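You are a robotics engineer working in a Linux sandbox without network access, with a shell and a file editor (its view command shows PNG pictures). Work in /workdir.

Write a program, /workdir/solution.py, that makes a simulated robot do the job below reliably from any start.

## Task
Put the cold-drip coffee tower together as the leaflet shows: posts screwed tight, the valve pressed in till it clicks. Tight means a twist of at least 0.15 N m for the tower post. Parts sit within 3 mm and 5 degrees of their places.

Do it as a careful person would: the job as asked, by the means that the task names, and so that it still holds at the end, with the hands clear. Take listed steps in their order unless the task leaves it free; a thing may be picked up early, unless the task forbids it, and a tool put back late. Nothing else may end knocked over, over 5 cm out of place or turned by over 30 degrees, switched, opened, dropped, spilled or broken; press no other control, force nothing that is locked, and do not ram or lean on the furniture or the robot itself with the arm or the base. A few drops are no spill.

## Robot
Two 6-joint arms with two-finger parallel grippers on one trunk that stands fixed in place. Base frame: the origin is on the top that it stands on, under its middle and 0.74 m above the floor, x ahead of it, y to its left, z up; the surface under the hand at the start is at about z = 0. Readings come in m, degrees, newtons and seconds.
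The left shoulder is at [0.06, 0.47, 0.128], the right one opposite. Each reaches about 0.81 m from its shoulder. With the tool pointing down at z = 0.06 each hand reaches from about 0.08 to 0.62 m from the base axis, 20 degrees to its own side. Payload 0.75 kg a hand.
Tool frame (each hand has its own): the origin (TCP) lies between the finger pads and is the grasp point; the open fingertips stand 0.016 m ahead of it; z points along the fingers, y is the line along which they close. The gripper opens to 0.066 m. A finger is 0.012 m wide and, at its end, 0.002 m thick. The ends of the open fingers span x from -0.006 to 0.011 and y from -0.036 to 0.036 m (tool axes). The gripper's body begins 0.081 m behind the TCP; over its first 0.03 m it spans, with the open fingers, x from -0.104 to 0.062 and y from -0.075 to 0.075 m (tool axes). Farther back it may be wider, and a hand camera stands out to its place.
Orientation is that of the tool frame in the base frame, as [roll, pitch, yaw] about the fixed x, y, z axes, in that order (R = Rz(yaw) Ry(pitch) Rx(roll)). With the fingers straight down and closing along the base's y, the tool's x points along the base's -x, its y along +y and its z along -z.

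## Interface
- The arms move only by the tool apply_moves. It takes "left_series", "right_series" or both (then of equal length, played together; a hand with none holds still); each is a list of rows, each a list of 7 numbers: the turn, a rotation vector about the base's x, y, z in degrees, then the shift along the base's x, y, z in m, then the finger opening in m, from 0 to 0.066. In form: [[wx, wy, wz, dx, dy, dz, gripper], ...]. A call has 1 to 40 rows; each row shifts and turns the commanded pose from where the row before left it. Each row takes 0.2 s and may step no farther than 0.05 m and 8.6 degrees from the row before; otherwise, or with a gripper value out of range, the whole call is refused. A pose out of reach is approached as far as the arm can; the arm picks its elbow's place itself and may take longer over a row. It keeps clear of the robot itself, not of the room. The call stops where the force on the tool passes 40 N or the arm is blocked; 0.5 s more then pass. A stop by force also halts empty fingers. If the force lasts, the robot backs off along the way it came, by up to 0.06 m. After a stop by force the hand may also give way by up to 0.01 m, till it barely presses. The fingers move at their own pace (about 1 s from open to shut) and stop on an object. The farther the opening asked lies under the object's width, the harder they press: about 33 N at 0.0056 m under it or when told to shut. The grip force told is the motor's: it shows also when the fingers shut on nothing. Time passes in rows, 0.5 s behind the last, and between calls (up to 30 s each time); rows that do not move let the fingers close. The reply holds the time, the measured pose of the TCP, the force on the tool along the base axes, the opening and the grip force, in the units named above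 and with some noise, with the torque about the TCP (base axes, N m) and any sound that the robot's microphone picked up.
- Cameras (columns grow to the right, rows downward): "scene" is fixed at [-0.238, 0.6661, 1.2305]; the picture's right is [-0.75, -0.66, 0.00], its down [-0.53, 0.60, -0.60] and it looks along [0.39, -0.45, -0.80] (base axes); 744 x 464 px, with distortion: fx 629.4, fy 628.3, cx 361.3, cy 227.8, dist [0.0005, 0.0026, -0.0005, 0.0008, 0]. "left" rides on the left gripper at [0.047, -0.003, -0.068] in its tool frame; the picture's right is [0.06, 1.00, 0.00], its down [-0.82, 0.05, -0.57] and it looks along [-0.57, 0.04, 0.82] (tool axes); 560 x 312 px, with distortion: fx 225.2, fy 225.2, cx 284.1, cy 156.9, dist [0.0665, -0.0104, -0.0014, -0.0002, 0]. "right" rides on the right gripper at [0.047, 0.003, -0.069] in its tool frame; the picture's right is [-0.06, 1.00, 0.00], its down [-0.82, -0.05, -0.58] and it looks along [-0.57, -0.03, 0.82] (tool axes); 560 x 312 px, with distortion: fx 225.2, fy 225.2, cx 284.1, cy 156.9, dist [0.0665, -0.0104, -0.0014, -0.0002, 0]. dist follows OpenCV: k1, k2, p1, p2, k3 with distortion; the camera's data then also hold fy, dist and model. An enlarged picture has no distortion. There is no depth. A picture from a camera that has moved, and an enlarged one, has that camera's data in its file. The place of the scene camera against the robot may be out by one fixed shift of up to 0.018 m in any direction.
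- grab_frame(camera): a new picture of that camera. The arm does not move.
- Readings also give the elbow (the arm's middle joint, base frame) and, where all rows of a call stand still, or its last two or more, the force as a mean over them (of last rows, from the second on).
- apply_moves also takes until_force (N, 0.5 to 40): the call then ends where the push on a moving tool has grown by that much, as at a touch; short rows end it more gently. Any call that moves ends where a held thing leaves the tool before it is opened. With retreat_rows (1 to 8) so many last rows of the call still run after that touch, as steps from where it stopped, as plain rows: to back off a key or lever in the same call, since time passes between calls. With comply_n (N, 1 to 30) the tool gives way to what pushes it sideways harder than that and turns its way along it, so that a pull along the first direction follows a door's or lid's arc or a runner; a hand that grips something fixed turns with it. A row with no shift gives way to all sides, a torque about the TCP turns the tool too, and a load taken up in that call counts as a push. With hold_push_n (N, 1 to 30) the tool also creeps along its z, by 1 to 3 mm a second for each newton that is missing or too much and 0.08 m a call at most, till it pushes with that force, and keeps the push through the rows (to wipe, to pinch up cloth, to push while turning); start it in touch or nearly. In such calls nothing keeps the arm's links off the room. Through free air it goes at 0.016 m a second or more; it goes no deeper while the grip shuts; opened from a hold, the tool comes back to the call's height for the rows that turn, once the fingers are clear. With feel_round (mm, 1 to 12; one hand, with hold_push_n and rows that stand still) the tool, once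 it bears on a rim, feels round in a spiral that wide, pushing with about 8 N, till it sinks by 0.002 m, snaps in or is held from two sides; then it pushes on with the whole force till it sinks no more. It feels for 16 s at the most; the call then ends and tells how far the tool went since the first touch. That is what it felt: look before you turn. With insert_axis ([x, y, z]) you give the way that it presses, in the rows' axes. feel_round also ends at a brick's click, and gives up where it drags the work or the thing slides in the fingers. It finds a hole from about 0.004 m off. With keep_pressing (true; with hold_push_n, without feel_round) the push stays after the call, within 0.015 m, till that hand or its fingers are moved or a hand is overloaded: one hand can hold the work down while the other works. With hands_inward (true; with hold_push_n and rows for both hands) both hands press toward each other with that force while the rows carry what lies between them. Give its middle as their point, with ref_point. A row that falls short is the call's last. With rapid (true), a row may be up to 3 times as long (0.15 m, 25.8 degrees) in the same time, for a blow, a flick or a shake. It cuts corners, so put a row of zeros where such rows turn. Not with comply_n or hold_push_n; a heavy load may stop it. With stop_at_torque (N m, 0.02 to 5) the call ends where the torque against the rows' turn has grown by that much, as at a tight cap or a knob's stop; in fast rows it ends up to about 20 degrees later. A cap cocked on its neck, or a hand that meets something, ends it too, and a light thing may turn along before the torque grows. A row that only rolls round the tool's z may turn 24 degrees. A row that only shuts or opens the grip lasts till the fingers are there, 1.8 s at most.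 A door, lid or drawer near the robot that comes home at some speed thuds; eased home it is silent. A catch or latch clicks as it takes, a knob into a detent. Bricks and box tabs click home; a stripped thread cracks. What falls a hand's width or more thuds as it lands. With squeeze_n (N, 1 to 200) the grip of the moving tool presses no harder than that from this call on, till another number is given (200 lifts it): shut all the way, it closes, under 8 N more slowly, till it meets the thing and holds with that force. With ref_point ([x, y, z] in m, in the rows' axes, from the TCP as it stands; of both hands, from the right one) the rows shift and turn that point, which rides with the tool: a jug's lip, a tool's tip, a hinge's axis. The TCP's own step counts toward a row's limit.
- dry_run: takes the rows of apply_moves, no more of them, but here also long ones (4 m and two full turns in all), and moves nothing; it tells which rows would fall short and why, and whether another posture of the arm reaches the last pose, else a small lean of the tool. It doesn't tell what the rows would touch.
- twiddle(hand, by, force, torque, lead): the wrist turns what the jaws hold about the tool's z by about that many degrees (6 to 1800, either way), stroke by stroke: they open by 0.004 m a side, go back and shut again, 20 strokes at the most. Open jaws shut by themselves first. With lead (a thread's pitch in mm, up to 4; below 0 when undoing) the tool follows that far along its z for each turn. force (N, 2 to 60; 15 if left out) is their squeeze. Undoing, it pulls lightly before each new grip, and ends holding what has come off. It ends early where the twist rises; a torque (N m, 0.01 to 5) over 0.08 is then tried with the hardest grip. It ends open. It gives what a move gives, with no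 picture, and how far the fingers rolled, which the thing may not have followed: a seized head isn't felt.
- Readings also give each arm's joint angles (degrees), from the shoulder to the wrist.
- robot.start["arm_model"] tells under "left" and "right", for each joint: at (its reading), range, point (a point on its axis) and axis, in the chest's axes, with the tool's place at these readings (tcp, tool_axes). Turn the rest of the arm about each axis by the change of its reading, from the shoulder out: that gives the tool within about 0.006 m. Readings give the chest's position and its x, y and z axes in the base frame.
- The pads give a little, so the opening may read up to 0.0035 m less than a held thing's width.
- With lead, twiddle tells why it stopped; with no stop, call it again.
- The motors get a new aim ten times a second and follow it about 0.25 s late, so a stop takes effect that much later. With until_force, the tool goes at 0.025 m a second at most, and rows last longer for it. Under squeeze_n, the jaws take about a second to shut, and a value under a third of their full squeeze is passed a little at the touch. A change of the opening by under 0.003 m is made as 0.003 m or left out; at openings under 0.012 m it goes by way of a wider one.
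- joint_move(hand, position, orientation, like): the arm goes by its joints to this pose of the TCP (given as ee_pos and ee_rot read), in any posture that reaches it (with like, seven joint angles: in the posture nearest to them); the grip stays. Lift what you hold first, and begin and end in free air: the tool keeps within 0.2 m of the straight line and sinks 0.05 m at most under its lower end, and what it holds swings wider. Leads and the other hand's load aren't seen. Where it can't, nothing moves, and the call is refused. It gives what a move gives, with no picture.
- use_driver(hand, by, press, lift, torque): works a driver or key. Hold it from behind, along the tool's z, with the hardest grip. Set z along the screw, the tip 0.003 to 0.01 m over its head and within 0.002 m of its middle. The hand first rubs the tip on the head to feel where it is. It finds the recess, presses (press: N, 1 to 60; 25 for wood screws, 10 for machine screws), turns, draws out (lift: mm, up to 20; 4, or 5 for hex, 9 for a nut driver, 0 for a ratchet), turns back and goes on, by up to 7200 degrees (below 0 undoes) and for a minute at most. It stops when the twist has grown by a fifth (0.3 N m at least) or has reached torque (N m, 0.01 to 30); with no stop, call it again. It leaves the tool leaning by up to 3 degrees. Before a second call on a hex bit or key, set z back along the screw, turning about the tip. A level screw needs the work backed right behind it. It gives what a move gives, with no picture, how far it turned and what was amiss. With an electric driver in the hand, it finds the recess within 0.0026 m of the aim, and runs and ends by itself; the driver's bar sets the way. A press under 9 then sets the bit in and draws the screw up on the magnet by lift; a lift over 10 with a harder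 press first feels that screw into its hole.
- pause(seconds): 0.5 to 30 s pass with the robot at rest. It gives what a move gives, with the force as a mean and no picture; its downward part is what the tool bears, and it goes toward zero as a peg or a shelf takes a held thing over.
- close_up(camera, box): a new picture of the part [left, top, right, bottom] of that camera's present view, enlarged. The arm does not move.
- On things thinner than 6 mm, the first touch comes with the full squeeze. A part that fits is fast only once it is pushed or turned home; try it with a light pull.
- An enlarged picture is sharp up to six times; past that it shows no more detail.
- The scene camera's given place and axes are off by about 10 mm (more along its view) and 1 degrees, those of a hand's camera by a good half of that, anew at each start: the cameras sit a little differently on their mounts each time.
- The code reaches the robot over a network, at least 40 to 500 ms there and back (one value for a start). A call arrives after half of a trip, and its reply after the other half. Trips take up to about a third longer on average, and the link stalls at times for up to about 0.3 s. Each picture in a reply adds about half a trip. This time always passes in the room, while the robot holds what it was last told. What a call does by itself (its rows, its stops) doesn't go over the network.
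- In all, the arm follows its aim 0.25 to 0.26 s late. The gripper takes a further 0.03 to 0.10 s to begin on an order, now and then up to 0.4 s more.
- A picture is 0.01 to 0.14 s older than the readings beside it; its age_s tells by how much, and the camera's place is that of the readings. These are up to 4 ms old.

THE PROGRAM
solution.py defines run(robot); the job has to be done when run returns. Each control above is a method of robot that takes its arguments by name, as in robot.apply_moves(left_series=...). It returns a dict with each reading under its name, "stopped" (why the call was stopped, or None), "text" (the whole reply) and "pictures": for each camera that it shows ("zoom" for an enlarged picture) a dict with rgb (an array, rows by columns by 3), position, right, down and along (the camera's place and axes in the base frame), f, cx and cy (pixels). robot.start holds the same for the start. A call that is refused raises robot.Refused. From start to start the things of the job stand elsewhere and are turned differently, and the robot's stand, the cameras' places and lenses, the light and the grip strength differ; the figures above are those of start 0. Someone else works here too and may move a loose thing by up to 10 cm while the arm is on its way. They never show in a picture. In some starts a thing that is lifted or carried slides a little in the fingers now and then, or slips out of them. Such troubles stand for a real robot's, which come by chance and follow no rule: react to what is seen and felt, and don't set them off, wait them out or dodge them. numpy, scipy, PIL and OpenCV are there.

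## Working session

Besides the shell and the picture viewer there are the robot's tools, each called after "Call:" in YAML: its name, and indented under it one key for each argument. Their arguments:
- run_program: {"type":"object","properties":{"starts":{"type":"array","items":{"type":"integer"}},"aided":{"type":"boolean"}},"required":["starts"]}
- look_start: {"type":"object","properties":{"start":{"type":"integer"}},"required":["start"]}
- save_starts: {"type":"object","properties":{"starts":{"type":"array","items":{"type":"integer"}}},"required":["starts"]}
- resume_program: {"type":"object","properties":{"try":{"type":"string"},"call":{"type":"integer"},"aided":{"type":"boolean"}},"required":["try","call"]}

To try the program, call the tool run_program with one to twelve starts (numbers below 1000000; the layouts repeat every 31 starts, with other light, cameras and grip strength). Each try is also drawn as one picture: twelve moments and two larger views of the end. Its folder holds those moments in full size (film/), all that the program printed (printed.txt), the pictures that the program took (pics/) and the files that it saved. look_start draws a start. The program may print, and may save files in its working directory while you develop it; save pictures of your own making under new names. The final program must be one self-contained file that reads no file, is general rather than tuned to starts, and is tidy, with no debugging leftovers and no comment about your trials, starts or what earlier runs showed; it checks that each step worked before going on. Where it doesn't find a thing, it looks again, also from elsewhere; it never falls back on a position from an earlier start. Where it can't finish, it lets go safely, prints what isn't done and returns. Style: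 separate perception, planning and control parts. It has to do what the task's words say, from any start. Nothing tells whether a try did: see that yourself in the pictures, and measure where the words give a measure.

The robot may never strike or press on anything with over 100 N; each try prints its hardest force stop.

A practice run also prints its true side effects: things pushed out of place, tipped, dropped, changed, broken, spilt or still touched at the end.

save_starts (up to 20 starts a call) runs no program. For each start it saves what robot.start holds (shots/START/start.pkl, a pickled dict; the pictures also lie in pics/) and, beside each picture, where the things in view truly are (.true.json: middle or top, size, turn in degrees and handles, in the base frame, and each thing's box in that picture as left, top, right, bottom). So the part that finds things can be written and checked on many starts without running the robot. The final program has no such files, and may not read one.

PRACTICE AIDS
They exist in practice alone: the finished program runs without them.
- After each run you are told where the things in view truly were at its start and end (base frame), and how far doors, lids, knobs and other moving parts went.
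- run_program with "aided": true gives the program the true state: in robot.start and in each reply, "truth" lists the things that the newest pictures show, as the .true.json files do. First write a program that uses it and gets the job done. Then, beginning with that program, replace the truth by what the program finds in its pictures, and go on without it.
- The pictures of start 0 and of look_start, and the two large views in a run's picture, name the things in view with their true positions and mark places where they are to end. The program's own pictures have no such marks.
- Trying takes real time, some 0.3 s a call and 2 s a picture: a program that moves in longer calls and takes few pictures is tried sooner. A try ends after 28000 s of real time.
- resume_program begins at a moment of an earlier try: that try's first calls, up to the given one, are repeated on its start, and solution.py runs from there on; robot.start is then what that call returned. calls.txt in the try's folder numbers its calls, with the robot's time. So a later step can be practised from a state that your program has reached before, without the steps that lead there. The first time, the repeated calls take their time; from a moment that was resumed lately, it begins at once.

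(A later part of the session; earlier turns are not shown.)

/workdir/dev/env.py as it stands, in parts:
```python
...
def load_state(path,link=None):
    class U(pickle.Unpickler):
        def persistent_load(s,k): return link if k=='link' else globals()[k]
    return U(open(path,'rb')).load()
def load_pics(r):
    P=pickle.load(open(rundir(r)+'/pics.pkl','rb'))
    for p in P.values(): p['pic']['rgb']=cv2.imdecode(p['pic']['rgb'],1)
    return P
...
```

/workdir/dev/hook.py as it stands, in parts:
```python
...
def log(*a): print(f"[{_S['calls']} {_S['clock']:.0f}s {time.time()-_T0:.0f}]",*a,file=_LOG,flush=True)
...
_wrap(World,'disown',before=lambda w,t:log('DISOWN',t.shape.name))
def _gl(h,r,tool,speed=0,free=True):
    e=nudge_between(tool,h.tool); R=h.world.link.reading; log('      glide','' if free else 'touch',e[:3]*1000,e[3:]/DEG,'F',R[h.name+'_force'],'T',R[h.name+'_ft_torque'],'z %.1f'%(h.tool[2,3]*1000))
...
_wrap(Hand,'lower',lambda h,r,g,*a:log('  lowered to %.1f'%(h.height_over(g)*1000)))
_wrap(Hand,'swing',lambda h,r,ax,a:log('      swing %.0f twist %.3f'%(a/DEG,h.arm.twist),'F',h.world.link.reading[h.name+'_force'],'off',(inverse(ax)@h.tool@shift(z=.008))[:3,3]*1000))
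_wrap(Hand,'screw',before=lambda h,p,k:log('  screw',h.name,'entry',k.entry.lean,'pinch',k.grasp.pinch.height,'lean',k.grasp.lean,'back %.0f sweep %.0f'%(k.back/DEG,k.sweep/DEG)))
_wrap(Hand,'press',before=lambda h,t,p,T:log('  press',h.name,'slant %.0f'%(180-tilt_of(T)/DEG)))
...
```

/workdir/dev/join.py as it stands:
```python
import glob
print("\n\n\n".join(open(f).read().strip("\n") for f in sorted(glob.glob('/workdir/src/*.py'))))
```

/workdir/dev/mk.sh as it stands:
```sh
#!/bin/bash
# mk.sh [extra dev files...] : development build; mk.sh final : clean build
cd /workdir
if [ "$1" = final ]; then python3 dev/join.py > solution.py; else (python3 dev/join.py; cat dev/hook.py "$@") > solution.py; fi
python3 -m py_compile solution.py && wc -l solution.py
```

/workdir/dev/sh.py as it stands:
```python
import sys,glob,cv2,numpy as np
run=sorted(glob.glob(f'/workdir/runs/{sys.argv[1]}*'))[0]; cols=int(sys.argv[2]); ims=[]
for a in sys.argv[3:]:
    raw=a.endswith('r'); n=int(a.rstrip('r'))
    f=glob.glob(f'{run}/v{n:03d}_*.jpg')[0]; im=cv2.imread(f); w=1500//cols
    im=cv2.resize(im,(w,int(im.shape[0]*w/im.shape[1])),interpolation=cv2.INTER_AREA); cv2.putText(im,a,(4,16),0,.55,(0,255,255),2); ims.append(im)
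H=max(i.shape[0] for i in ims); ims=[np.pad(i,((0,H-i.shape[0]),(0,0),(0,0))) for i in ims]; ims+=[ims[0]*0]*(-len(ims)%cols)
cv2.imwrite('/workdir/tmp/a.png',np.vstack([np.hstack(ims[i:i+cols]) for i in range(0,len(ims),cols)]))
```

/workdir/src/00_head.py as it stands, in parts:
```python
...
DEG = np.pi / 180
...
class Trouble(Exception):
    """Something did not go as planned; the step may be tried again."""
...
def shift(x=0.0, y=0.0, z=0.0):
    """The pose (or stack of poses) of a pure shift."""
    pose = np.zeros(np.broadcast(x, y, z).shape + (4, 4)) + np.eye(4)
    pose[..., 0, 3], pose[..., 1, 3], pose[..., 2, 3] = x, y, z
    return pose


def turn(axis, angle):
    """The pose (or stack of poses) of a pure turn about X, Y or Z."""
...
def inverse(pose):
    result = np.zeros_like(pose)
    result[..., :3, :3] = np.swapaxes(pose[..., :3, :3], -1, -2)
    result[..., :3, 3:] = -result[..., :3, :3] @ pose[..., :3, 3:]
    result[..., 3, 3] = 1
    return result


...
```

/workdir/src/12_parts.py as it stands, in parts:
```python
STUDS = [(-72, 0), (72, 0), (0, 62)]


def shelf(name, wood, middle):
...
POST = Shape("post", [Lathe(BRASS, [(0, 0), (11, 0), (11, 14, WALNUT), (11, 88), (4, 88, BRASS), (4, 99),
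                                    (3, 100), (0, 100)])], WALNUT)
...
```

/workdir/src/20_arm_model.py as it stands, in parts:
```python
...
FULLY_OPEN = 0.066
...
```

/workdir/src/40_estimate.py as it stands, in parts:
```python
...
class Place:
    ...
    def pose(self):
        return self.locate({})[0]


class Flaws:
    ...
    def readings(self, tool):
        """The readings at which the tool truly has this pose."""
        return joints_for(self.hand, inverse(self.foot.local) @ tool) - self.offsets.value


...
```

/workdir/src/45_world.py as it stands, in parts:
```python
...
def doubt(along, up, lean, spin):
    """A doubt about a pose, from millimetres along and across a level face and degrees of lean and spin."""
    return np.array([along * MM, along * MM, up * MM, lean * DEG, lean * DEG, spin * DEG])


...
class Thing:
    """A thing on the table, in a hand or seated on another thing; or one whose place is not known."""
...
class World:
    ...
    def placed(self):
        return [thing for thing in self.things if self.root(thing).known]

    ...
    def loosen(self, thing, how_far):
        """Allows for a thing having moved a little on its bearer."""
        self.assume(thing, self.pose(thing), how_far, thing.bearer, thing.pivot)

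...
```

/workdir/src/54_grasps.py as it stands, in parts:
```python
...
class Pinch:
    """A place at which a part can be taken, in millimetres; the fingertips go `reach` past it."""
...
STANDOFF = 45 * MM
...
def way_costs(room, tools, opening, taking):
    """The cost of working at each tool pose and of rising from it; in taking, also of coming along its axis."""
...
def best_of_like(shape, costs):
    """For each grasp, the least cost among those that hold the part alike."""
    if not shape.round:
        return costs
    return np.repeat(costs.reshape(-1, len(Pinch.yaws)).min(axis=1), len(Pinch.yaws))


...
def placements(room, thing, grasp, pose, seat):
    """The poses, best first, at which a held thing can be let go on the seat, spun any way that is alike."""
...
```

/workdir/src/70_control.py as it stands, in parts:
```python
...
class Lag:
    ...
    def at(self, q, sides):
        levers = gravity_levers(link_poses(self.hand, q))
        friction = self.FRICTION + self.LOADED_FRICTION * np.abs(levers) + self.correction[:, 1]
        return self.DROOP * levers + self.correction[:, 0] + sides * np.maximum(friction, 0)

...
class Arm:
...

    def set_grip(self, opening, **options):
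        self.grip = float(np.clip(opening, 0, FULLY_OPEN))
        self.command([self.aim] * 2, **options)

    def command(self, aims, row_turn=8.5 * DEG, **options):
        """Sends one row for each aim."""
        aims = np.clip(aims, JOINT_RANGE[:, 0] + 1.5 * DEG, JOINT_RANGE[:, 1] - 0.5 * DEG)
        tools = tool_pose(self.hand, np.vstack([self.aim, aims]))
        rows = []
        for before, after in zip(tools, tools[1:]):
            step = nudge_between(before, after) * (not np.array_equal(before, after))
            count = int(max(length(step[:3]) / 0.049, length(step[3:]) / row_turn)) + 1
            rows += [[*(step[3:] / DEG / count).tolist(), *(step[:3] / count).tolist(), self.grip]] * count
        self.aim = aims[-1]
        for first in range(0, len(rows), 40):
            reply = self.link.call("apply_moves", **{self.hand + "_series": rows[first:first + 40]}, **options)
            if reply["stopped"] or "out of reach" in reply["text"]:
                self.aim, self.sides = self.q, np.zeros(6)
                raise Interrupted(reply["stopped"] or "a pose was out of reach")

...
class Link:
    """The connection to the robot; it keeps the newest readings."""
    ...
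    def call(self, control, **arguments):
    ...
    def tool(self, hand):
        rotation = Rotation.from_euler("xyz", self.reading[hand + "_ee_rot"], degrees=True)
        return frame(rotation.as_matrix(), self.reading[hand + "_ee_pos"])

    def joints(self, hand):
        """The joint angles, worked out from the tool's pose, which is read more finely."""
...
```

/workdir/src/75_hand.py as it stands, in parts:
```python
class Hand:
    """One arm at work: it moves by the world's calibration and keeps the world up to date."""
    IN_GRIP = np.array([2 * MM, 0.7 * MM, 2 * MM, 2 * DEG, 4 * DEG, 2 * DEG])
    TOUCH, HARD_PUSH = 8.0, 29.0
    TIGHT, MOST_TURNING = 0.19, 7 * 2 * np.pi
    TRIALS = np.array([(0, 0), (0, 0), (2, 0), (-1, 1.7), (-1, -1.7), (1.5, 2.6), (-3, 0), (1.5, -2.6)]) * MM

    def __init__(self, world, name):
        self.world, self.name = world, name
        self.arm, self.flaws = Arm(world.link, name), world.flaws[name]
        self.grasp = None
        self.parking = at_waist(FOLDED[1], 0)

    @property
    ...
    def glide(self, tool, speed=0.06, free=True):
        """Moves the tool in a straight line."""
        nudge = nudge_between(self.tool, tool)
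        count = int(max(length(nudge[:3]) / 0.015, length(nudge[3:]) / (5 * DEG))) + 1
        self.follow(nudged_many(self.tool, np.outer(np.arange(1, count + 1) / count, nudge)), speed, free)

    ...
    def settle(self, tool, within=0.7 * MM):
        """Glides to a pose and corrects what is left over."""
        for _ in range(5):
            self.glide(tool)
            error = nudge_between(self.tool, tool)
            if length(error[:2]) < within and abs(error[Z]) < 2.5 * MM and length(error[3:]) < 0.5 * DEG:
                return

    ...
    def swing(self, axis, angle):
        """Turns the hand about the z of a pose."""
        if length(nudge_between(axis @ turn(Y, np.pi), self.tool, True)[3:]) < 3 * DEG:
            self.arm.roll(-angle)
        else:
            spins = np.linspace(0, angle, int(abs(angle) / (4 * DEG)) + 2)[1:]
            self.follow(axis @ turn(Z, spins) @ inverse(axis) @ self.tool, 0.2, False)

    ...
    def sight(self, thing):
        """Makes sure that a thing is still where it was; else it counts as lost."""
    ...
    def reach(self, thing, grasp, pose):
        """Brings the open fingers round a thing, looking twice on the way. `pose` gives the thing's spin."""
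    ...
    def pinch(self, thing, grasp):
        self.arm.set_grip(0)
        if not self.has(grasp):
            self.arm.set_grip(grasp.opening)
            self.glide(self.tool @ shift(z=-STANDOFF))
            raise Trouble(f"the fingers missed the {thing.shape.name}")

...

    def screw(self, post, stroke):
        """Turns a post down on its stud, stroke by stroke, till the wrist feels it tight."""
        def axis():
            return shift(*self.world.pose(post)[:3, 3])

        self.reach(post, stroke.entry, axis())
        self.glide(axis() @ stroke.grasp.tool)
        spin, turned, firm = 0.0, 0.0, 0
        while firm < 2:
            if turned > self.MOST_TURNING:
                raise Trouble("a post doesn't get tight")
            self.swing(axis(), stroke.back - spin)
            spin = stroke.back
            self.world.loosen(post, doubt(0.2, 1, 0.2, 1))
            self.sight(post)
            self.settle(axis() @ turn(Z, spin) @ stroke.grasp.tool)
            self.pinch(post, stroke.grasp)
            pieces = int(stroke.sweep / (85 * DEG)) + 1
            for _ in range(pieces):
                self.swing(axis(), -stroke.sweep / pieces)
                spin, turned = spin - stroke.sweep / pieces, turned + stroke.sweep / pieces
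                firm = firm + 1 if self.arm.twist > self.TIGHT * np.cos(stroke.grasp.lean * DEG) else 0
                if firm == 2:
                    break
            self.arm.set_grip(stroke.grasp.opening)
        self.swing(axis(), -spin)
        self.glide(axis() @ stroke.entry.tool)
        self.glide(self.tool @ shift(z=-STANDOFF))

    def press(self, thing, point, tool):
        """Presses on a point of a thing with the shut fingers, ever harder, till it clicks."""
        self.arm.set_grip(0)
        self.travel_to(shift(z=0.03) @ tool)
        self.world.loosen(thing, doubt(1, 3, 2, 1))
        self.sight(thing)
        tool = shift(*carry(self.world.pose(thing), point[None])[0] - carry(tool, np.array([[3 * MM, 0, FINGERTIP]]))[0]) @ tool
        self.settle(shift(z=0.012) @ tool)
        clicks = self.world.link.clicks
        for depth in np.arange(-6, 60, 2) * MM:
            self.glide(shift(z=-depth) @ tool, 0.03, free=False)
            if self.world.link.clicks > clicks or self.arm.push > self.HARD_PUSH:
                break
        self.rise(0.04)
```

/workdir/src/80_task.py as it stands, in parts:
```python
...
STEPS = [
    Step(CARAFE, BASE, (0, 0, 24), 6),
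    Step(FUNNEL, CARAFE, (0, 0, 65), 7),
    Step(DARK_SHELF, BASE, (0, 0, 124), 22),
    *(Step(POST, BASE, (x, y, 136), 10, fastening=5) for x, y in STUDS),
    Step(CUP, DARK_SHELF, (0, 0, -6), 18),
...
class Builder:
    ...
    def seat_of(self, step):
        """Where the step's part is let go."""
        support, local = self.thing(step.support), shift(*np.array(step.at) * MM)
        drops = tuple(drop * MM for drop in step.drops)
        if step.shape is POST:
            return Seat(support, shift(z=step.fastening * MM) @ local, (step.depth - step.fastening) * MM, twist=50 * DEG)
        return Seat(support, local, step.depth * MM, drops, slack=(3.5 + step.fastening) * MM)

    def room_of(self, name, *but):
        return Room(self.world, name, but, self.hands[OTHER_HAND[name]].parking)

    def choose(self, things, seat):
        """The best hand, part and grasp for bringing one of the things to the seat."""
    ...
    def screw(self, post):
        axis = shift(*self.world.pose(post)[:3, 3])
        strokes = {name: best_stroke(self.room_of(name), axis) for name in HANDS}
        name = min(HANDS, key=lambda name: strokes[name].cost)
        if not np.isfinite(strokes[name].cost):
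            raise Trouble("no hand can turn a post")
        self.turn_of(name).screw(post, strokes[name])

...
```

```bash
cd /workdir && grep -n "lowered\|STATE" runs/019_start0/log.txt runs/019_start13/log.txt | cut -c1-100; sed -n '/swing -50/,$p' runs/019_start0/log.txt | grep -v "^  \|^Trace" | cut -c1-210 | tail -70
```

```text
runs/019_start0/log.txt:60:[34 103s 86] STATE step 0 carafe
runs/019_start0/log.txt:90:[57 146s 124]   lowered to -0.6
runs/019_start0/log.txt:97:[62 150s 129] STATE step 1 funnel
runs/019_start0/log.txt:131:[89 197s 173]   lowered to 1.0
runs/019_start0/log.txt:138:[94 202s 179] STATE step 2 dark shelf
runs/019_start0/log.txt:171:[120 247s 217]   lowered to 1.7
runs/019_start0/log.txt:178:[125 251s 222] STATE step 3 post
runs/019_start0/log.txt:207:[147 290s 253]   lowered to 1.3
runs/019_start0/log.txt:215:[153 297s 262] STATE screw
runs/019_start13/log.txt:60:[34 104s 95] STATE step 0 carafe
runs/019_start13/log.txt:97:[64 148s 132]   lowered to 0.9
runs/019_start13/log.txt:104:[69 153s 137] STATE step 1 funnel
runs/019_start13/log.txt:139:[97 193s 170]   lowered to 0.7
runs/019_start13/log.txt:146:[102 198s 175] STATE step 2 dark shelf
runs/019_start13/log.txt:178:[127 235s 209]   lowered to 1.0
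runs/019_start13/log.txt:185:[132 239s 215] STATE step 3 post
[149 292s 257]       swing -50 twist 0.058 F [0.8, 0.3, 16.3] off [ 0.5 -0.1 71.9]
[150 295s 259]       grip 28.0 -> 28.400000000000002 0.1
[151 297s 260]       glide  [-0.2  0.8  0.4] [ 0.1 -0.   0.3] F [-2.6, -5.3, -3.7] T [0.11, -0.11, 0.02] z 271.2
[152 297s 261]    shot right f690 0.1s post:Y 0.78/1.00/2, base:? 0.91/0.10, dark s:Y 0.77/0.32/2, carafe:? 0.94/0.08 | err[-0.  -4.1 -2.5] tilt 0.1/0
[153 297s 262]    shot scene f3718 0.1s post:Y 0.78/0.97/27, dark s:Y 0.76/0.39/6, post:Y 0.75/0.33/19, post:Y 0.89/0.94/8, filter:Y 0.79/1.00/1, flask:? 0.90/0.13 | err[ 0.  -4.4 -1.3] tilt 0.3/0
[153 297s 262] STATE screw
[153 297s 262]   screw right entry 0 pinch 74 lean 0 back 165 sweep 330
[154 300s 263]       grip 36.0 -> 36.4 0.0
[155 303s 264]       travel right [ 65.9   1.4  68.8   0.4 111.4  -0.7] err [ 0.8 -0.1  1.2]
[156 303s 265]    shot right f636 0.1s post:Y 0.80/1.00/5, base:? 0.93/0.24, dark s:Y 0.71/0.62/11, carafe:? 0.79/0.13 | err[-0.2 -4.1 -1.2] tilt 0.2/0
[156 303s 265]    fingers False 0.72 83
[157 306s 266]       glide  [-0.5 -0.4 -0.9] [-0.4  0.2  0.1] F [3.2, 5.7, 3.8] T [-0.14, 0.07, 0.03] z 266.0
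[158 306s 267]    shot right f749 0.1s post:Y 0.82/1.00/10, base:? 0.86/0.16, dark s:Y 0.62/0.26/6, carafe:? 0.84/0.10 | err[-0.2 -3.7 -1.5] tilt 0.1/0
[159 308s 268]       glide  [-0.1  0.5  0.6] [-0.1  0.   0.1] F [3.2, 5.9, 3.0] T [-0.14, 0.04, 0.01] z 238.0
[160 310s 269]       glide touch [ 0.2 -0.5 -0.3] [-0.1  0.   0.1] F [3.0, 6.0, 3.4] T [-0.13, 0.05, -0.01] z 221.1
[161 311s 269]       glide  [ 0.2  0.1 -0.4] [ 0.  -0.1 -0.1] F [1.3, 1.4, -2.1] T [0.04, -0.03, 0.01] z 221.0
[162 314s 271]       swing 165 twist -0.003 F [1.0, 3.2, 0.7] off [ 0.5  0.  75.5]
[163 314s 271]    shot right f465 0.1s post:Y 0.73/1.00/2, base:? 1.00/0.05, post:Y 0.88/0.47/6, post:Y 0.94/0.39/10 | err[-0.9 -4.9 -1.5] tilt 0.2/0
[164 316s 272]       glide  [-0.2  0.8  0.3] [0.3 0.1 0. ] F [3.1, 5.4, 2.0] T [0.11, -0.03, -0.03] z 221.8
[165 317s 273]       glide  [-0.7  0.  -0.2] [0.1 0.2 0. ] F [2.4, 5.8, 0.4] T [0.06, -0.04, 0.01] z 221.2
[166 318s 274]       grip 0 -> 20.5 33.0
[167 320s 277]       swing -82 twist 0.031 F [3.1, 8.7, 1.3] off [-1.3  0.5 73.4]
[168 322s 280]       swing -82 twist 0.020 F [3.5, 6.6, 3.0] off [-0.6 -0.6 72.9]
[169 324s 282]       swing -82 twist 0.051 F [2.3, 1.9, 1.0] off [ 0.2 -2.5 72.8]
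[170 326s 285]       swing -82 twist 0.021 F [0.7, 1.3, -0.4] off [-1.5 -3.4 72.8]
[171 328s 286]       grip 36.0 -> 36.5 0.0
[172 332s 288]       swing 330 twist -0.022 F [-0.5, 1.2, -1.5] off [-1.6 -2.8 73.9]
[173 332s 289]    shot right f463 0.1s post:Y 0.74/1.00/7, base:? 0.95/0.05, post:Y 0.89/0.49/4, post:Y 0.97/0.37/3 | err[-0.5 -4.7 -1. ] tilt 0.3/0
[174 334s 289]       glide  [0.1 0.3 0.1] [0.1 0.  0.1] F [1.9, 6.6, 2.1] T [-0.14, 0.06, 0.0] z 221.0
[175 336s 291]       grip 0 -> 20.400000000000002 33.0
[176 338s 293]       swing -82 twist 0.016 F [3.3, 9.9, 3.2] off [-0.3  0.7 73.4]
[177 339s 296]       swing -82 twist 0.047 F [3.2, 8.1, 0.3] off [ 0.4  0.2 73.3]
[178 341s 299]       swing -82 twist 0.091 F [3.4, 5.0, -0.1] off [ 0.5 -0.8 73.1]
[179 343s 301]       swing -82 twist 0.018 F [1.3, 2.7, -0.4] off [-0.2 -1.3 72.8]
[180 345s 303]       grip 36.0 -> 36.4 0.0
[181 349s 305]       swing 330 twist 0.008 F [1.4, 3.2, 0.2] off [-0.4 -1.4 73.5]
[182 349s 305]    shot right f456 0.1s post:Y 0.73/1.00/4, post:Y 0.88/0.49/4, post:Y 0.98/0.37/3 | err[-1.2 -5.1 -1.3] tilt 0.3/0
[183 351s 306]       glide  [ 0.2 -0.   0.7] [ 0.  -0.1 -0. ] F [2.8, 5.3, 2.0] T [-0.16, 0.0, 0.0] z 220.4
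[184 352s 308]       grip 0 -> 20.5 33.2
[185 354s 310]       swing -82 twist 0.036 F [1.0, 9.7, 2.0] off [-0.8  0.5 73.9]
[186 356s 313]       swing -82 twist 0.039 F [2.4, 6.1, 0.2] off [ 0.1 -0.2 73.6]
[187 358s 316]       swing -82 twist -0.006 F [2.4, 4.2, 1.1] off [ 0.9 -1.7 73.5]
[188 360s 318]       swing -82 twist 0.050 F [-0.3, -0.9, 0.9] off [ 0.1 -2.5 73.4]
[189 361s 319]       grip 36.0 -> 36.5 0.1
[190 366s 322]       swing 330 twist 0.000 F [0.5, 0.0, -1.6] off [-0.3 -2.3 74. ]
[191 366s 322]    shot right f462 0.1s post:Y 0.69/1.00/6, post:Y 0.82/0.52/3, post:Y 0.96/0.36/3 | err[-1.3 -4.2 -0.4] tilt 0.3/0
[192 367s 323]       glide  [ 0.2 -0.9 -0.9] [-0.2 -0.  -0.1] F [2.3, 5.7, 2.7] T [-0.09, 0.03, 0.0] z 217.7
[193 368s 324]       glide  [-0.2 -0.1 -0.3] [ 0.1  0.  -0.1] F [0.7, 1.4, -1.8] T [-0.16, -0.01, 0.01] z 218.2
[194 370s 325]       grip 0 -> 20.400000000000002 32.5
[195 372s 328]       swing -82 twist 0.078 F [-1.6, 1.8, -7.1] off [-1.5  1.3 73.9]
[196 374s 331]       swing -82 twist 0.077 F [-0.9, 1.6, -8.5] off [-0.6  1.1 73.8]
[197 376s 333]       swing -82 twist 0.046 F [-1.0, -0.3, -4.8] off [-0.1  0.1 74.1]
[198 378s 336]       swing -82 twist 0.046 F [-2.3, -2.6, -9.5] off [-0.7 -0.  74.3]
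[199 380s 338]       grip 36.0 -> 36.2 0.1
[200 384s 341]       swing 330 twist -0.031 F [1.9, 2.7, 0.5] off [ 0.8  1.3 77. ]
[201 384s 341]    shot right f483 0.1s post:Y 0.80/0.92/3, post:Y 0.82/0.56/3, post:Y 0.96/0.37/3 | err[-1.2 -4.3 -0.5] tilt 0.2/0
[202 386s 342]       glide  [ 0.2  0.1 -0.1] [-0.1 -0.1 -0.1] F [3.3, 5.7, 2.6] T [-0.17, 0.08, -0.02] z 217.5
[203 387s 343]       grip 0 -> 20.400000000000002 32.5
[204 389s 346]       swing -82 twist 0.299 F [3.0, 8.7, 1.3] off [-0.7  1.2 74. ]
[205 391s 349]       swing -82 twist 0.152 F [3.8, 6.8, 2.5] off [ 0.   0.2 73.8]
[206 393s 352]       swing -82 twist 0.146 F [-2.1, 8.0, 0.0] off [-6.   2.6 74. ]
[207 395s 356]    REPLY apply_moves stopped in row 5 (right hand): the held thing left the tool; the commanded pose is now the measured one ['stopped in row 5 (right hand): the held thing left the tool; the com
[207 395s 356] Traceback (most recent call last):
<run_path>.Interrupted: stopped in row 5 (right hand): the held thing left the tool; the commanded pose is now the measured one
```

```bash
cd /workdir && cat > dev/x4.py <<'EOF'
def dev_run(robot):
    L=Link(robot); n='right'
    def rd(tag,r):
        z=L.tool(n)[:3,2]
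        log(tag,'roll %.2f'%(L.joints(n)[5]/DEG),'Tz %.3f'%(np.array(r[n+'_ft_torque'])@z),'F',r[n+'_force'],'p',L.tool(n)[:3,3]*1000,r[n+'_gripper_width'],r[n+'_grasp_force'])
    def roll(deg,g,rows=1,**o):
        z=L.tool(n)[:3,2]
        r=L.call('apply_moves',right_series=[[*(z*deg/rows).tolist(),0,0,0,g]]*rows+[[0]*6+[g]]*2,**o); rd(f'roll {deg}',r); return r
    def see():
        r=L.call('close_up',camera='scene',box=[380,120,520,260]); log('   ',[(t['name'][-4:],t['centre'],t['yaw']) for t in _S['truth'] if t['name'] in('tower post','coffee tower base') and t['centre'][2]>.06])
    rd('start',L.reading); see()
    roll(160,0,8,stop_at_torque=0.12); see(); roll(0,0)
    for k in range(3):
        roll(4,0); see()
    roll(0,0.036); see()
    roll(-60,0.036,3); roll(0,0); roll(60,0,12,stop_at_torque=0.2); see(); roll(0,0.036); see()
EOF
dev/mk.sh dev/x4.py; cat > tmp/q.py <<'EOF'
exec(open('/workdir/dev/env.py').read())
P=load_pics('019_start13'); p=P[132]
class FL(Link):
    def __init__(s): s.reading=p['reading']
b=load_state('runs/019_start13/state_132.pkl',FL()); w=b.world; seat=b.seat_of(STEPS[3])
name,thing,g=b.choose([t for t in w.placed() if t.shape is POST and not t.seated],seat); print(name,g)
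th=Thing(POST,name,inverse(g.tool),None,np.zeros(3))
room=b.room_of(name,thing); print(len(placements(room,th,g,seat.pose(w),seat)))
for sp in range(0,360,15):
    T=seat.pose(w)@turn(Z,sp*DEG)@g.tool; c=way_costs(room,T[None],g.release,False)[0]
    if np.isfinite(c): print(sp,round(c,1),room.flaws.readings(T)/DEG)
EOF
python3 tmp/q.py; tail -32 runs/019_start13/log.txt | grep -v "^  \|^Trace" | cut -c1-200
```

```text
2509 solution.py
left Grasp(pinch=Pinch(height=74, width=22, reach=8, at=(0, 0), yaws=(0, 15, 30, 45, 60, 75, 90, 105, 120, 135, 150, 165, 180, 195, 210, 225, 240, 255, 270, 285, 300, 315, 330, 345), cost=0.0, on_pad=0), lean=30, yaw=210)
1
270 0.6 [-37.67  32.33  48.96 -11.7   70.18  20.83]
285 0.6 [-40.69  30.8   51.56  -2.34  67.31   1.97]
300 0.6 [-43.74  31.78  49.89   7.21  69.16 -17.12]
315 0.8 [-46.5   35.44  43.54  15.37  75.62 -34.37]
[134 245s 219]       travel left [-64.2  38.7  46.9 -31.3  91.7  84.9] err [ 0.6  0.3 -2.8]
[135 245s 220]    shot left f472 0.1s post:Y 0.85/0.94/2 | err[ 5.7 -0.9  0. ] tilt 0.0/0
[135 245s 220]    fingers True 0.85 6
[136 248s 221]       glide  [-0.2  0.   2.7] [-0.3  0.1  0. ] F [1.2, -0.2, 2.4] T [0.16, 0.01, -0.07] z 122.6
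[137 249s 222]       glide  [0.1 0.4 0.1] [ 0.1 -0.1  0.1] F [-2.9, 8.0, -1.4] T [-0.01, 0.08, -0.04] z 120.0
[138 249s 223]    shot left f441 0.1s post:Y 0.84/0.94/5 | err[ 5.2 -1.2 -0.1] tilt 0.1/0
[139 251s 224]       glide  [0.8 0.1 2.5] [-0.1 -0.2  0.1] F [1.2, -1.9, 3.3] T [0.11, 0.02, -0.04] z 97.2
[140 252s 224]       glide  [0.5 0.3 1.4] [ 0.1 -0.1  0. ] F [1.4, 0.1, 1.3] T [0.14, 0.04, -0.08] z 96.1
[141 254s 225]       glide touch [ 0.8  0.2 -0.3] [-0.  -0.1  0. ] F [-0.6, 0.2, 1.0] T [0.09, -0.02, -0.04] z 80.6
[142 256s 226]       grip 0 -> 20.400000000000002 33.6
[142 256s 226]   taken, opening 0.0204
[143 258s 228]       glide  [-0.9  0.8 -4.9] [ 0.3  0.4 -0.5] F [0.4, 0.3, -4.3] T [-0.13, 0.01, 0.09] z 114.4
[144 258s 228]    shot left f296 0.1s post:Y 0.82/0.83/2 | err[6.4 0.3 1.2] tilt 2.0/0
[144 258s 228]   in hand [ 1.1  0.1 -3.7] [ 0.1 -1.1 -0. ]
[144 258s 228] Traceback (most recent call last):
<run_path>.Trouble: the post can't be set down as it is held
```

Call:
resume_program:
  try: "019_start0"
  call: 202
  aided: true

```text
start 0: the program ran to its end; ended at 405 s after 18 calls; force stops 0; side effects: none; picture: runs/020_start0/film.png
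truly, at the start (base frame, m): coffee tower base middle [0.187, -0.078, 0.073], turned 87.0 degrees; coffee carafe middle [0.338, 0.053, 0.036], turned 118.0 degrees; carafe funnel middle [0.009, 0.15, 0.01], turned -9.0 degrees; dark tower shelf middle [0.23, 0.29, 0.018], turned -90.0 degrees; pale tower shelf middle [0.368, 0.373, 0.015], turned 77.0 degrees; grounds cup middle [0.511, -0.364, 0.037], turned -118.0 degrees; filter stone middle [0.259, -0.37, 0.022], turned -27.0 degrees; sprinkler dish middle [0.423, -0.497, 0.01], turned -168.0 degrees; water flask middle [0.219, -0.476, 0.04], turned -95.0 degrees; flask lid middle [0.509, -0.139, 0.014], turned 76.0 degrees; tower post middle [0.105, -0.206, 0.05], turned -84.0 degrees; tower post middle [0.284, -0.24, 0.05], turned -70.0 degrees; tower post middle [0.164, -0.241, 0.05], turned -111.0 degrees; drip valve middle [0.403, -0.062, 0.02], turned 23.0 degrees; leaflet middle [0.556, 0.289, 0.133], turned -91.0 degrees
truly, at the end (base frame, m): coffee tower base middle [0.189, -0.09, 0.073], turned 81.0 degrees; coffee carafe middle [0.204, -0.093, 0.06], turned -36.0 degrees; carafe funnel middle [0.204, -0.094, 0.099], turned -178.0 degrees; dark tower shelf middle [0.178, -0.087, 0.13], turned 81.0 degrees; pale tower shelf middle [0.368, 0.373, 0.015], turned 77.0 degrees; grounds cup middle [0.511, -0.364, 0.037], turned -118.0 degrees; filter stone middle [0.259, -0.37, 0.022], turned -27.0 degrees; sprinkler dish middle [0.423, -0.497, 0.01], turned -168.0 degrees; water flask middle [0.219, -0.476, 0.04], turned -95.0 degrees; flask lid middle [0.509, -0.139, 0.014], turned 76.0 degrees; tower post middle [0.105, -0.206, 0.05], turned -84.0 degrees; tower post middle [0.192, -0.163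, 0.186], turned 6.0 degrees; tower post middle [0.164, -0.241, 0.05], turned -111.0 degrees; drip valve middle [0.403, -0.062, 0.02], turned 23.0 degrees; leaflet middle [0.556, 0.289, 0.133], turned -91.0 degrees
real 298s, in calls 27s, calls 18, cwd /workdir/runs/020_start0
```

```bash
cd /workdir && cut -c1-330 runs/020_start0/log.txt; sed -n '200,204p' runs/019_start0/calls.txt
```

```text
[0 0s 271] start roll -165.60 Tz 0.001 F [3.1, 5.7, 2.6] p [ 195.4 -165.5  216. ] 0.0362 0.1
[1 0s 272]     [('base', [0.189, -0.086, 0.073], 83.0), ('post', [0.194, -0.159, 0.186], 88.0)]
[2 388s 275]    REPLY apply_moves stopped in row 7 (right hand): the torque grew by the amount asked; the commanded pose is now the measured one ['stopped in row 7 (right hand): the torque grew by the amount asked; the commanded pose is now the measured one']
[2 388s 275] roll 160 roll -71.01 Tz 0.089 F [0.1, 2.1, 8.0] p [ 192.6 -167.5  216.6] 0.0204 33.0
[3 388s 275]     [('base', [0.189, -0.09, 0.073], 81.0), ('post', [0.192, -0.163, 0.186], 13.0)]
[4 390s 278] roll 0 roll -71.35 Tz 0.067 F [0.5, 1.5, 8.8] p [ 192.6 -167.6  216.6] 0.0204 32.4
[5 391s 280] roll 4 roll -68.73 Tz -0.181 F [1.4, 2.6, 4.3] p [ 192.6 -167.5  216.6] 0.0204 32.9
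[6 391s 281]     [('base', [0.189, -0.09, 0.073], 81.0), ('post', [0.192, -0.163, 0.186], 10.0)]
[7 393s 283] roll 4 roll -64.83 Tz -0.254 F [0.4, -0.4, 1.4] p [ 192.7 -167.5  216.6] 0.0204 33.3
[8 393s 284]     [('base', [0.189, -0.09, 0.073], 81.0), ('post', [0.192, -0.163, 0.186], 8.0)]
[9 395s 286] roll 4 roll -60.93 Tz -0.271 F [1.1, 1.1, 3.5] p [ 192.7 -167.5  216.5] 0.0204 32.6
[10 395s 287]     [('base', [0.189, -0.09, 0.073], 81.0), ('post', [0.192, -0.163, 0.186], 6.0)]
[11 397s 289] roll 0 roll -60.05 Tz -0.053 F [-0.1, 0.9, 1.3] p [ 192.7 -167.5  216.4] 0.0364 0.2
[12 397s 289]     [('base', [0.189, -0.09, 0.073], 81.0), ('post', [0.192, -0.163, 0.186], 6.0)]
[13 399s 290] roll -60 roll -120.21 Tz 0.042 F [-1.1, -2.4, -0.8] p [ 192.2 -168.   216.4] 0.0364 0.0
[14 400s 292] roll 0 roll -120.23 Tz 0.031 F [-1.2, -2.9, 0.4] p [ 192.3 -168.3  216.3] 0.0206 33.4
[15 402s 295]    REPLY apply_moves stopped in row 3 (right hand): the torque grew by the amount asked; the commanded pose is now the measured one ['stopped in row 3 (right hand): the torque grew by the amount asked; the commanded pose is now the measured one']
[15 402s 295] roll 60 roll -107.90 Tz 0.241 F [-0.8, 1.8, 3.8] p [ 191.9 -168.   216.4] 0.0205 32.4
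[16 402s 296]     [('base', [0.189, -0.09, 0.073], 81.0), ('post', [0.192, -0.163, 0.186], 6.0)]
[17 404s 298] roll 0 roll -108.01 Tz 0.030 F [0.2, 1.7, 1.2] p [ 191.9 -168.   216.2] 0.0365 0.0
[18 404s 298]     [('base', [0.189, -0.09, 0.073], 81.0), ('post', [0.192, -0.163, 0.186], 6.0)]
200 384.2 s apply_moves
201 384.4 s close_up
202 385.8 s apply_moves
203 387.2 s apply_moves
204 389.1 s apply_moves
```

```bash
cd /workdir && cat > dev/ed.py <<'EOF'
def sub(f,a,b):
    f='/workdir/'+f; s=open(f).read(); assert s.count(a)==1,(f,s.count(a),a); open(f,'w').write(s.replace(a,b))
def cut(f,a,b,new):
    """replace from the start of a up to (not including) b"""
    f='/workdir/'+f; s=open(f).read(); i=s.index(a); j=s.index(b,i+1) if b else len(s); open(f,'w').write(s[:i]+new+s[j:])
EOF
python3 - <<'EOF'
exec(open('/workdir/dev/ed.py').read())
sub('src/70_control.py','''    def set_grip(self, opening, **options):
        self.grip = float(np.clip(opening, 0, FULLY_OPEN))
        self.command([self.aim] * 2, **options)
''','''    def set_grip(self, opening):
        """Works the fingers, with the joints' springs slack so that the arm leans on nothing."""
        self.grip, self.sides = float(np.clip(opening, 0, FULLY_OPEN)), np.zeros(6)
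        self.command([self.q + self.lag.at(self.q, self.sides)] * 3)
''')
sub('src/70_control.py',"def command(self, aims, row_turn=8.5 * DEG, **options):","def command(self, aims, row_turn=8.5 * DEG):")
sub('src/70_control.py',"rows[first:first + 40]}, **options)","rows[first:first + 40]})")
sub('src/54_grasps.py','''    """For each grasp, the least cost among those that hold the part alike."""
    if not shape.round:
        return costs
    return np.repeat(costs.reshape(-1, len(Pinch.yaws)).min(axis=1), len(Pinch.yaws))''','''    """For each grasp, the least cost among those that hold the part alike; more if there is little choice."""
    if not shape.round:
        return costs
    alike = costs.reshape(-1, len(Pinch.yaws))
    return np.repeat(alike.min(axis=1) + 2 / np.maximum(np.isfinite(alike).sum(axis=1), 1) ** 2, len(Pinch.yaws))''')
cut('src/75_hand.py','    def screw(self','    def press(self','''    def screw(self, post, stroke, turned):
        """Turns a post down on its stud, stroke by stroke, till the wrist feels it tight."""
        def axis():
            return shift(*self.world.pose(post)[:3, 3])

        self.reach(post, stroke.entry, axis())
        self.glide(axis() @ stroke.grasp.tool)
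        spin, firm = 0.0, 0
        while firm < 2:
            if turned > THREAD + 3 * 2 * np.pi:
                raise Trouble("a post doesn't get tight")
            self.swing(axis(), stroke.back - spin)
            spin = stroke.back
            self.world.loosen(post, doubt(0.2, 1, 0.2, 1))
            self.sight(post)
            self.settle(axis() @ turn(Z, spin) @ stroke.grasp.tool)
            self.pinch(post, stroke.grasp)
            while firm < 2 and spin > stroke.back - stroke.sweep + 3 * DEG:
                piece = 6 * DEG if firm else np.clip(THREAD - turned - 90 * DEG, 28 * DEG, 110 * DEG)
                piece = min(piece, spin - stroke.back + stroke.sweep)
                self.swing(axis(), -piece)
                spin, turned = spin - piece, turned + piece
                firm = firm + 1 if self.arm.twist > self.TIGHT * np.cos(stroke.grasp.lean * DEG) else 0
            self.arm.set_grip(stroke.grasp.opening)
        self.swing(axis(), -spin)
        self.glide(axis() @ stroke.entry.tool)
        self.glide(self.tool @ shift(z=-STANDOFF))

''')
sub('src/75_hand.py',"    TIGHT, MOST_TURNING = 0.19, 7 * 2 * np.pi\n","    TIGHT = 0.19\n")
sub('src/12_parts.py',"STUDS = [(-72, 0), (72, 0), (0, 62)]\n","STUDS = [(-72, 0), (72, 0), (0, 62)]\nTHREAD = 4 * 2 * np.pi      # 5 mm of an M8 thread\n")
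sub('src/80_task.py',"screw(post, strokes[name])","screw(post, strokes[name], 30 * DEG)")
sub('src/80_task.py',"twist=50 * DEG","twist=30 * DEG")
sub('dev/hook.py',"log('      swing %.0f twist %.3f'%(a/DEG,h.arm.twist),","log('      swing %.0f twist %.3f'%(a/DEG,h.arm.twist),'base',_tb(),")
sub('dev/hook.py',"def _gl(","def _tb(): return [(*t['centre'][:2],t['yaw']) for t in _S['truth'] if t['name']=='coffee tower base']\ndef _gl(")
sub('dev/hook.py',"before=lambda h,p,k:log('  screw'","before=lambda h,p,k,*a:log('  screw'")
EOF
dev/mk.sh
```

```text
2496 solution.py
```

Call:
run_program:
  starts: [0,13]
  aided: true

```text
start 0: the program ran to its end; ended at 129 s after 46 calls; force stops 0; side effects: wj drip carafe is still touched; picture: runs/021_start0/film.png
truly, at the start (base frame, m): coffee tower base middle [0.187, -0.078, 0.073], turned 87.0 degrees; coffee carafe middle [0.338, 0.053, 0.036], turned 118.0 degrees; carafe funnel middle [0.009, 0.15, 0.01], turned -9.0 degrees; dark tower shelf middle [0.23, 0.29, 0.018], turned -90.0 degrees; pale tower shelf middle [0.368, 0.373, 0.015], turned 77.0 degrees; grounds cup middle [0.511, -0.364, 0.037], turned -118.0 degrees; filter stone middle [0.259, -0.37, 0.022], turned -27.0 degrees; sprinkler dish middle [0.423, -0.497, 0.01], turned -168.0 degrees; water flask middle [0.219, -0.476, 0.04], turned -95.0 degrees; flask lid middle [0.509, -0.139, 0.014], turned 76.0 degrees; tower post middle [0.105, -0.206, 0.05], turned -84.0 degrees; tower post middle [0.284, -0.24, 0.05], turned -70.0 degrees; tower post middle [0.164, -0.241, 0.05], turned -111.0 degrees; drip valve middle [0.403, -0.062, 0.02], turned 23.0 degrees; leaflet middle [0.556, 0.289, 0.133], turned -91.0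 degrees
truly, at the end (base frame, m): coffee tower base middle [0.187, -0.078, 0.073], turned 87.0 degrees; coffee carafe middle [0.199, -0.081, 0.194], turned -38.0 degrees; carafe funnel middle [0.009, 0.15, 0.01], turned -9.0 degrees; dark tower shelf middle [0.23, 0.29, 0.018], turned -90.0 degrees; pale tower shelf middle [0.368, 0.373, 0.015], turned 77.0 degrees; grounds cup middle [0.511, -0.364, 0.037], turned -118.0 degrees; filter stone middle [0.259, -0.37, 0.022], turned -27.0 degrees; water flask middle [0.219, -0.476, 0.04], turned -95.0 degrees; flask lid middle [0.509, -0.139, 0.014], turned 76.0 degrees; tower post middle [0.105, -0.206, 0.05], turned -84.0 degrees; tower post middle [0.284, -0.24, 0.05], turned -70.0 degrees; tower post middle [0.164, -0.241, 0.05], turned -111.0 degrees; drip valve middle [0.403, -0.062, 0.02], turned 23.0 degrees; leaflet middle [0.556, 0.289, 0.133], turned -91.0 degrees
  File "solution.py", line 2380, in run
    builder.install(step)
    ~~~~~~~~~~~~~~~^^^^^^
  File "solution.py", line 2449, in g
    r=f(self,*a,**k)
  File "solution.py", line 2367, in install
    thing = self.place(step)
  File "solution.py", line 2339, in place
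    hand.insert(seat, hand.bring(seat, self.overhead()))
    ~~~~~~~~~~~^^^^^^^^^^^^^^^^^^^^^^^^^^^^^^^^^^^^^^^^^
  File "solution.py", line 2147, in insert
    self.inspect()
    ~~~~~~~~~~~~^^
  File "solution.py", line 2449, in g
    r=f(self,*a,**k)
  File "solution.py", line 2109, in inspect
    raise Trouble(f"the {thing.shape.name} can't be made out in the hand")
<run_path>.Trouble: the carafe can't be made out in the hand

real 102s, in calls 77s, calls 46, cwd /workdir/runs/021_start0

start 13: the program ran to its end; ended at 205 s after 108 calls; force stops 0; side effects: none; picture: runs/021_start13/film.png
truly, at the start (base frame, m): coffee tower base middle [0.443, 0.052, 0.073], turned -178.0 degrees; coffee carafe middle [0.464, 0.194, 0.036], turned -59.0 degrees; carafe funnel middle [0.35, -0.111, 0.01], turned -62.0 degrees; dark tower shelf middle [0.228, 0.292, 0.018], turned -81.0 degrees; pale tower shelf middle [0.433, 0.415, 0.014], turned 165.0 degrees; grounds cup middle [0.646, -0.302, 0.037], turned -170.0 degrees; filter stone middle [0.284, 0.009, 0.022], turned -155.0 degrees; sprinkler dish middle [0.59, -0.093, 0.01], turned 175.0 degrees; water flask middle [0.232, -0.397, 0.04], turned -36.0 degrees; flask lid middle [0.34, -0.439, 0.014], turned -50.0 degrees; tower post middle [0.151, -0.088, 0.05], turned -52.0 degrees; tower post middle [0.367, -0.236, 0.05], turned -85.0 degrees; tower post middle [0.271, -0.19, 0.05], turned -119.0 degrees; drip valve middle [0.648, -0.202, 0.02], turned 24.0 degrees; leaflet middle [0.654, 0.29, 0.133], turned -90.0 degrees
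truly, at the end (base frame, m): coffee tower base middle [0.443, 0.052, 0.073], turned -178.0 degrees; coffee carafe middle [0.444, 0.066, 0.06], turned 168.0 degrees; carafe funnel middle [0.444, 0.065, 0.099], turned -13.0 degrees; dark tower shelf middle [0.232, 0.286, 0.019], turned -83.0 degrees; pale tower shelf middle [0.433, 0.415, 0.014], turned 165.0 degrees; grounds cup middle [0.646, -0.302, 0.037], turned -170.0 degrees; filter stone middle [0.284, 0.009, 0.022], turned -155.0 degrees; sprinkler dish middle [0.59, -0.093, 0.01], turned 175.0 degrees; water flask middle [0.232, -0.397, 0.04], turned -36.0 degrees; flask lid middle [0.34, -0.439, 0.014], turned -50.0 degrees; tower post middle [0.151, -0.088, 0.05], turned -52.0 degrees; tower post middle [0.367, -0.236, 0.05], turned -85.0 degrees; tower post middle [0.271, -0.19, 0.05], turned -119.0 degrees; drip valve middle [0.648, -0.202, 0.02], turned 24.0 degrees; leaflet middle [0.654, 0.29, 0.133], turned -90.0 degrees
unt, nudge)), speed, free)
    ~~~~~~~~~~~^^^^^^^^^^^^^^^^^^^^^^^^^^^^^^^^^^^^^^^^^^^^^^^^^^^^^^^^^^^^^^^^^^^^^^^^^^^^^^^^^^^^^^^
  File "solution.py", line 2004, in follow
    self.arm.follow([q], speed, free)
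    ~~~~~~~~~~~~~~~^^^^^^^^^^^^^^^^^^
  File "solution.py", line 1877, in follow
    self.command(aims + aims[-1:])
    ~~~~~~~~~~~~^^^^^^^^^^^^^^^^^^
  File "solution.py", line 2399, in _cm
    try: _cmd(self,aims,**o)
         ~~~~^^^^^^^^^^^^^^^
  File "solution.py", line 1906, in command
    raise Interrupted(reply["stopped"] or "a pose was out of reach")
<run_path>.Interrupted: stopped in row 6 (left hand): the held thing left the tool; the commanded pose is now the measured one

real 178s, in calls 144s, calls 108, cwd /workdir/runs/021_start13
```

```bash
cd /workdir && for r in 0 13; do grep -v "^  \|^Trace" runs/021_start$r/log.txt | tail -15 | cut -c1-220; echo; done; python3 dev/sh.py 021_start0 3 40 44 46
```

```text
[37 109s 85]    fingers True 0.94 35
[38 112s 86]       glide  [-0.2 -1.1 -0.8] [-0.1  0.2  0.3] F [-1.9, -2.5, -0.2] T [0.05, 0.04, 0.01] z 116.9
[39 112s 87]    shot right f447 0.1s carafe:Y 0.79/0.96/8 | err[ 0.4 -6.1  0.1] tilt 0.1/0
[40 115s 88]       glide  [ 0.3 -0.1  0.1] [-0.2  0.2  0.2] F [1.0, 2.7, 2.6] T [-0.1, 0.08, 0.01] z 89.4
[41 116s 89]       glide touch [ 0.  -0.4  0.7] [-0.2  0.2  0.1] F [0.8, 2.3, 2.8] T [-0.13, 0.14, 0.0] z 74.2
[42 118s 91]       grip 0 -> 52.1 32.6
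[42 118s 91]   taken, opening 0.0521
[43 120s 93]       glide  [ 0.   0.4 -4.1] [-0.  -0.1 -0.2] F [-5.8, -12.3, -4.3] T [0.13, -0.05, 0.04] z 109.3
[44 120s 94]    shot right f314 0.1s carafe:Y 0.73/0.94/0, valve:Y 0.98/0.29/2 | err[ 1.2 -5.9  0.4] tilt 0.4/0
[44 120s 94]   in hand [ 0.   0.2 -0.4] [0.2 0.3 0. ]
[45 128s 101]       travel right [ 68.5  19.2  63.3   2.6 108.4  12.1] err [-0.1 -0.7 -2. ]
[46 128s 102]    shot right f312 0.2s carafe:N 0.43/0.93, base:Y 0.68/0.81/4 | err[ 0.9 -3.7  0.9] tilt 1.0/0
[46 128s 102] Traceback (most recent call last):
<run_path>.Trouble: the carafe can't be made out in the hand


[99 187s 166]   take left dark shelf 8 (26, 0) lean 0 yaw 0
[100 190s 167]       grip 66.0 -> 63.6 0.0
[101 194s 169]       travel left [-70.1 -20.6 130.9  12.1  67.3   5.7] err [-0.4  0.6  1.1]
[102 194s 170]    shot left f459 0.1s dark s:Y 0.83/0.69/0 | err[ 7.1 -1.8 -0.1] tilt 12.2/13
[102 194s 170]    fingers True 0.83 11
[103 197s 172]       glide  [ 0.3  1.  -0.5] [ 0.2  0.1 -0.1] F [0.4, -0.9, 3.6] T [0.15, 0.08, 0.0] z 69.9
[104 197s 172]    shot left f343 0.1s dark s:Y 0.73/0.71/0 | err[ 7.3 -1.8  0.9] tilt 12.0/13
[105 199s 173]       glide  [-0.5 -0.2 -2.1] [ 0.3 -0.1  0.2] F [-0.5, -0.9, 3.2] T [0.15, 0.12, 0.02] z 40.8
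[106 201s 174]       glide touch [0.1 0.1 1. ] [0.1 0.  0. ] F [-0.3, -0.1, 3.6] T [0.12, 0.09, 0.04] z 28.2
[107 203s 176]       grip 0 -> 54.4 32.6
[107 203s 176]   taken, opening 0.0544
[108 205s 178]    REPLY apply_moves stopped in row 6 (left hand): the held thing left the tool; the commanded pose is now the measured one ['stopped in row 6 (left hand): the held thing left the tool; the commanded pose 
[108 205s 178] Traceback (most recent call last):
<run_path>.Interrupted: stopped in row 6 (left hand): the held thing left the tool; the commanded pose is now the measured one

Traceback (most recent call last):
  File "/workdir/dev/sh.py", line 5, in <module>
    f=glob.glob(f'{run}/v{n:03d}_*.jpg')[0]; im=cv2.imread(f); w=1500//cols
      ~~~~~~~~~~~~~~~~~~~~~~~~~~~~~~~~~~^^^
IndexError: list index out of range
```

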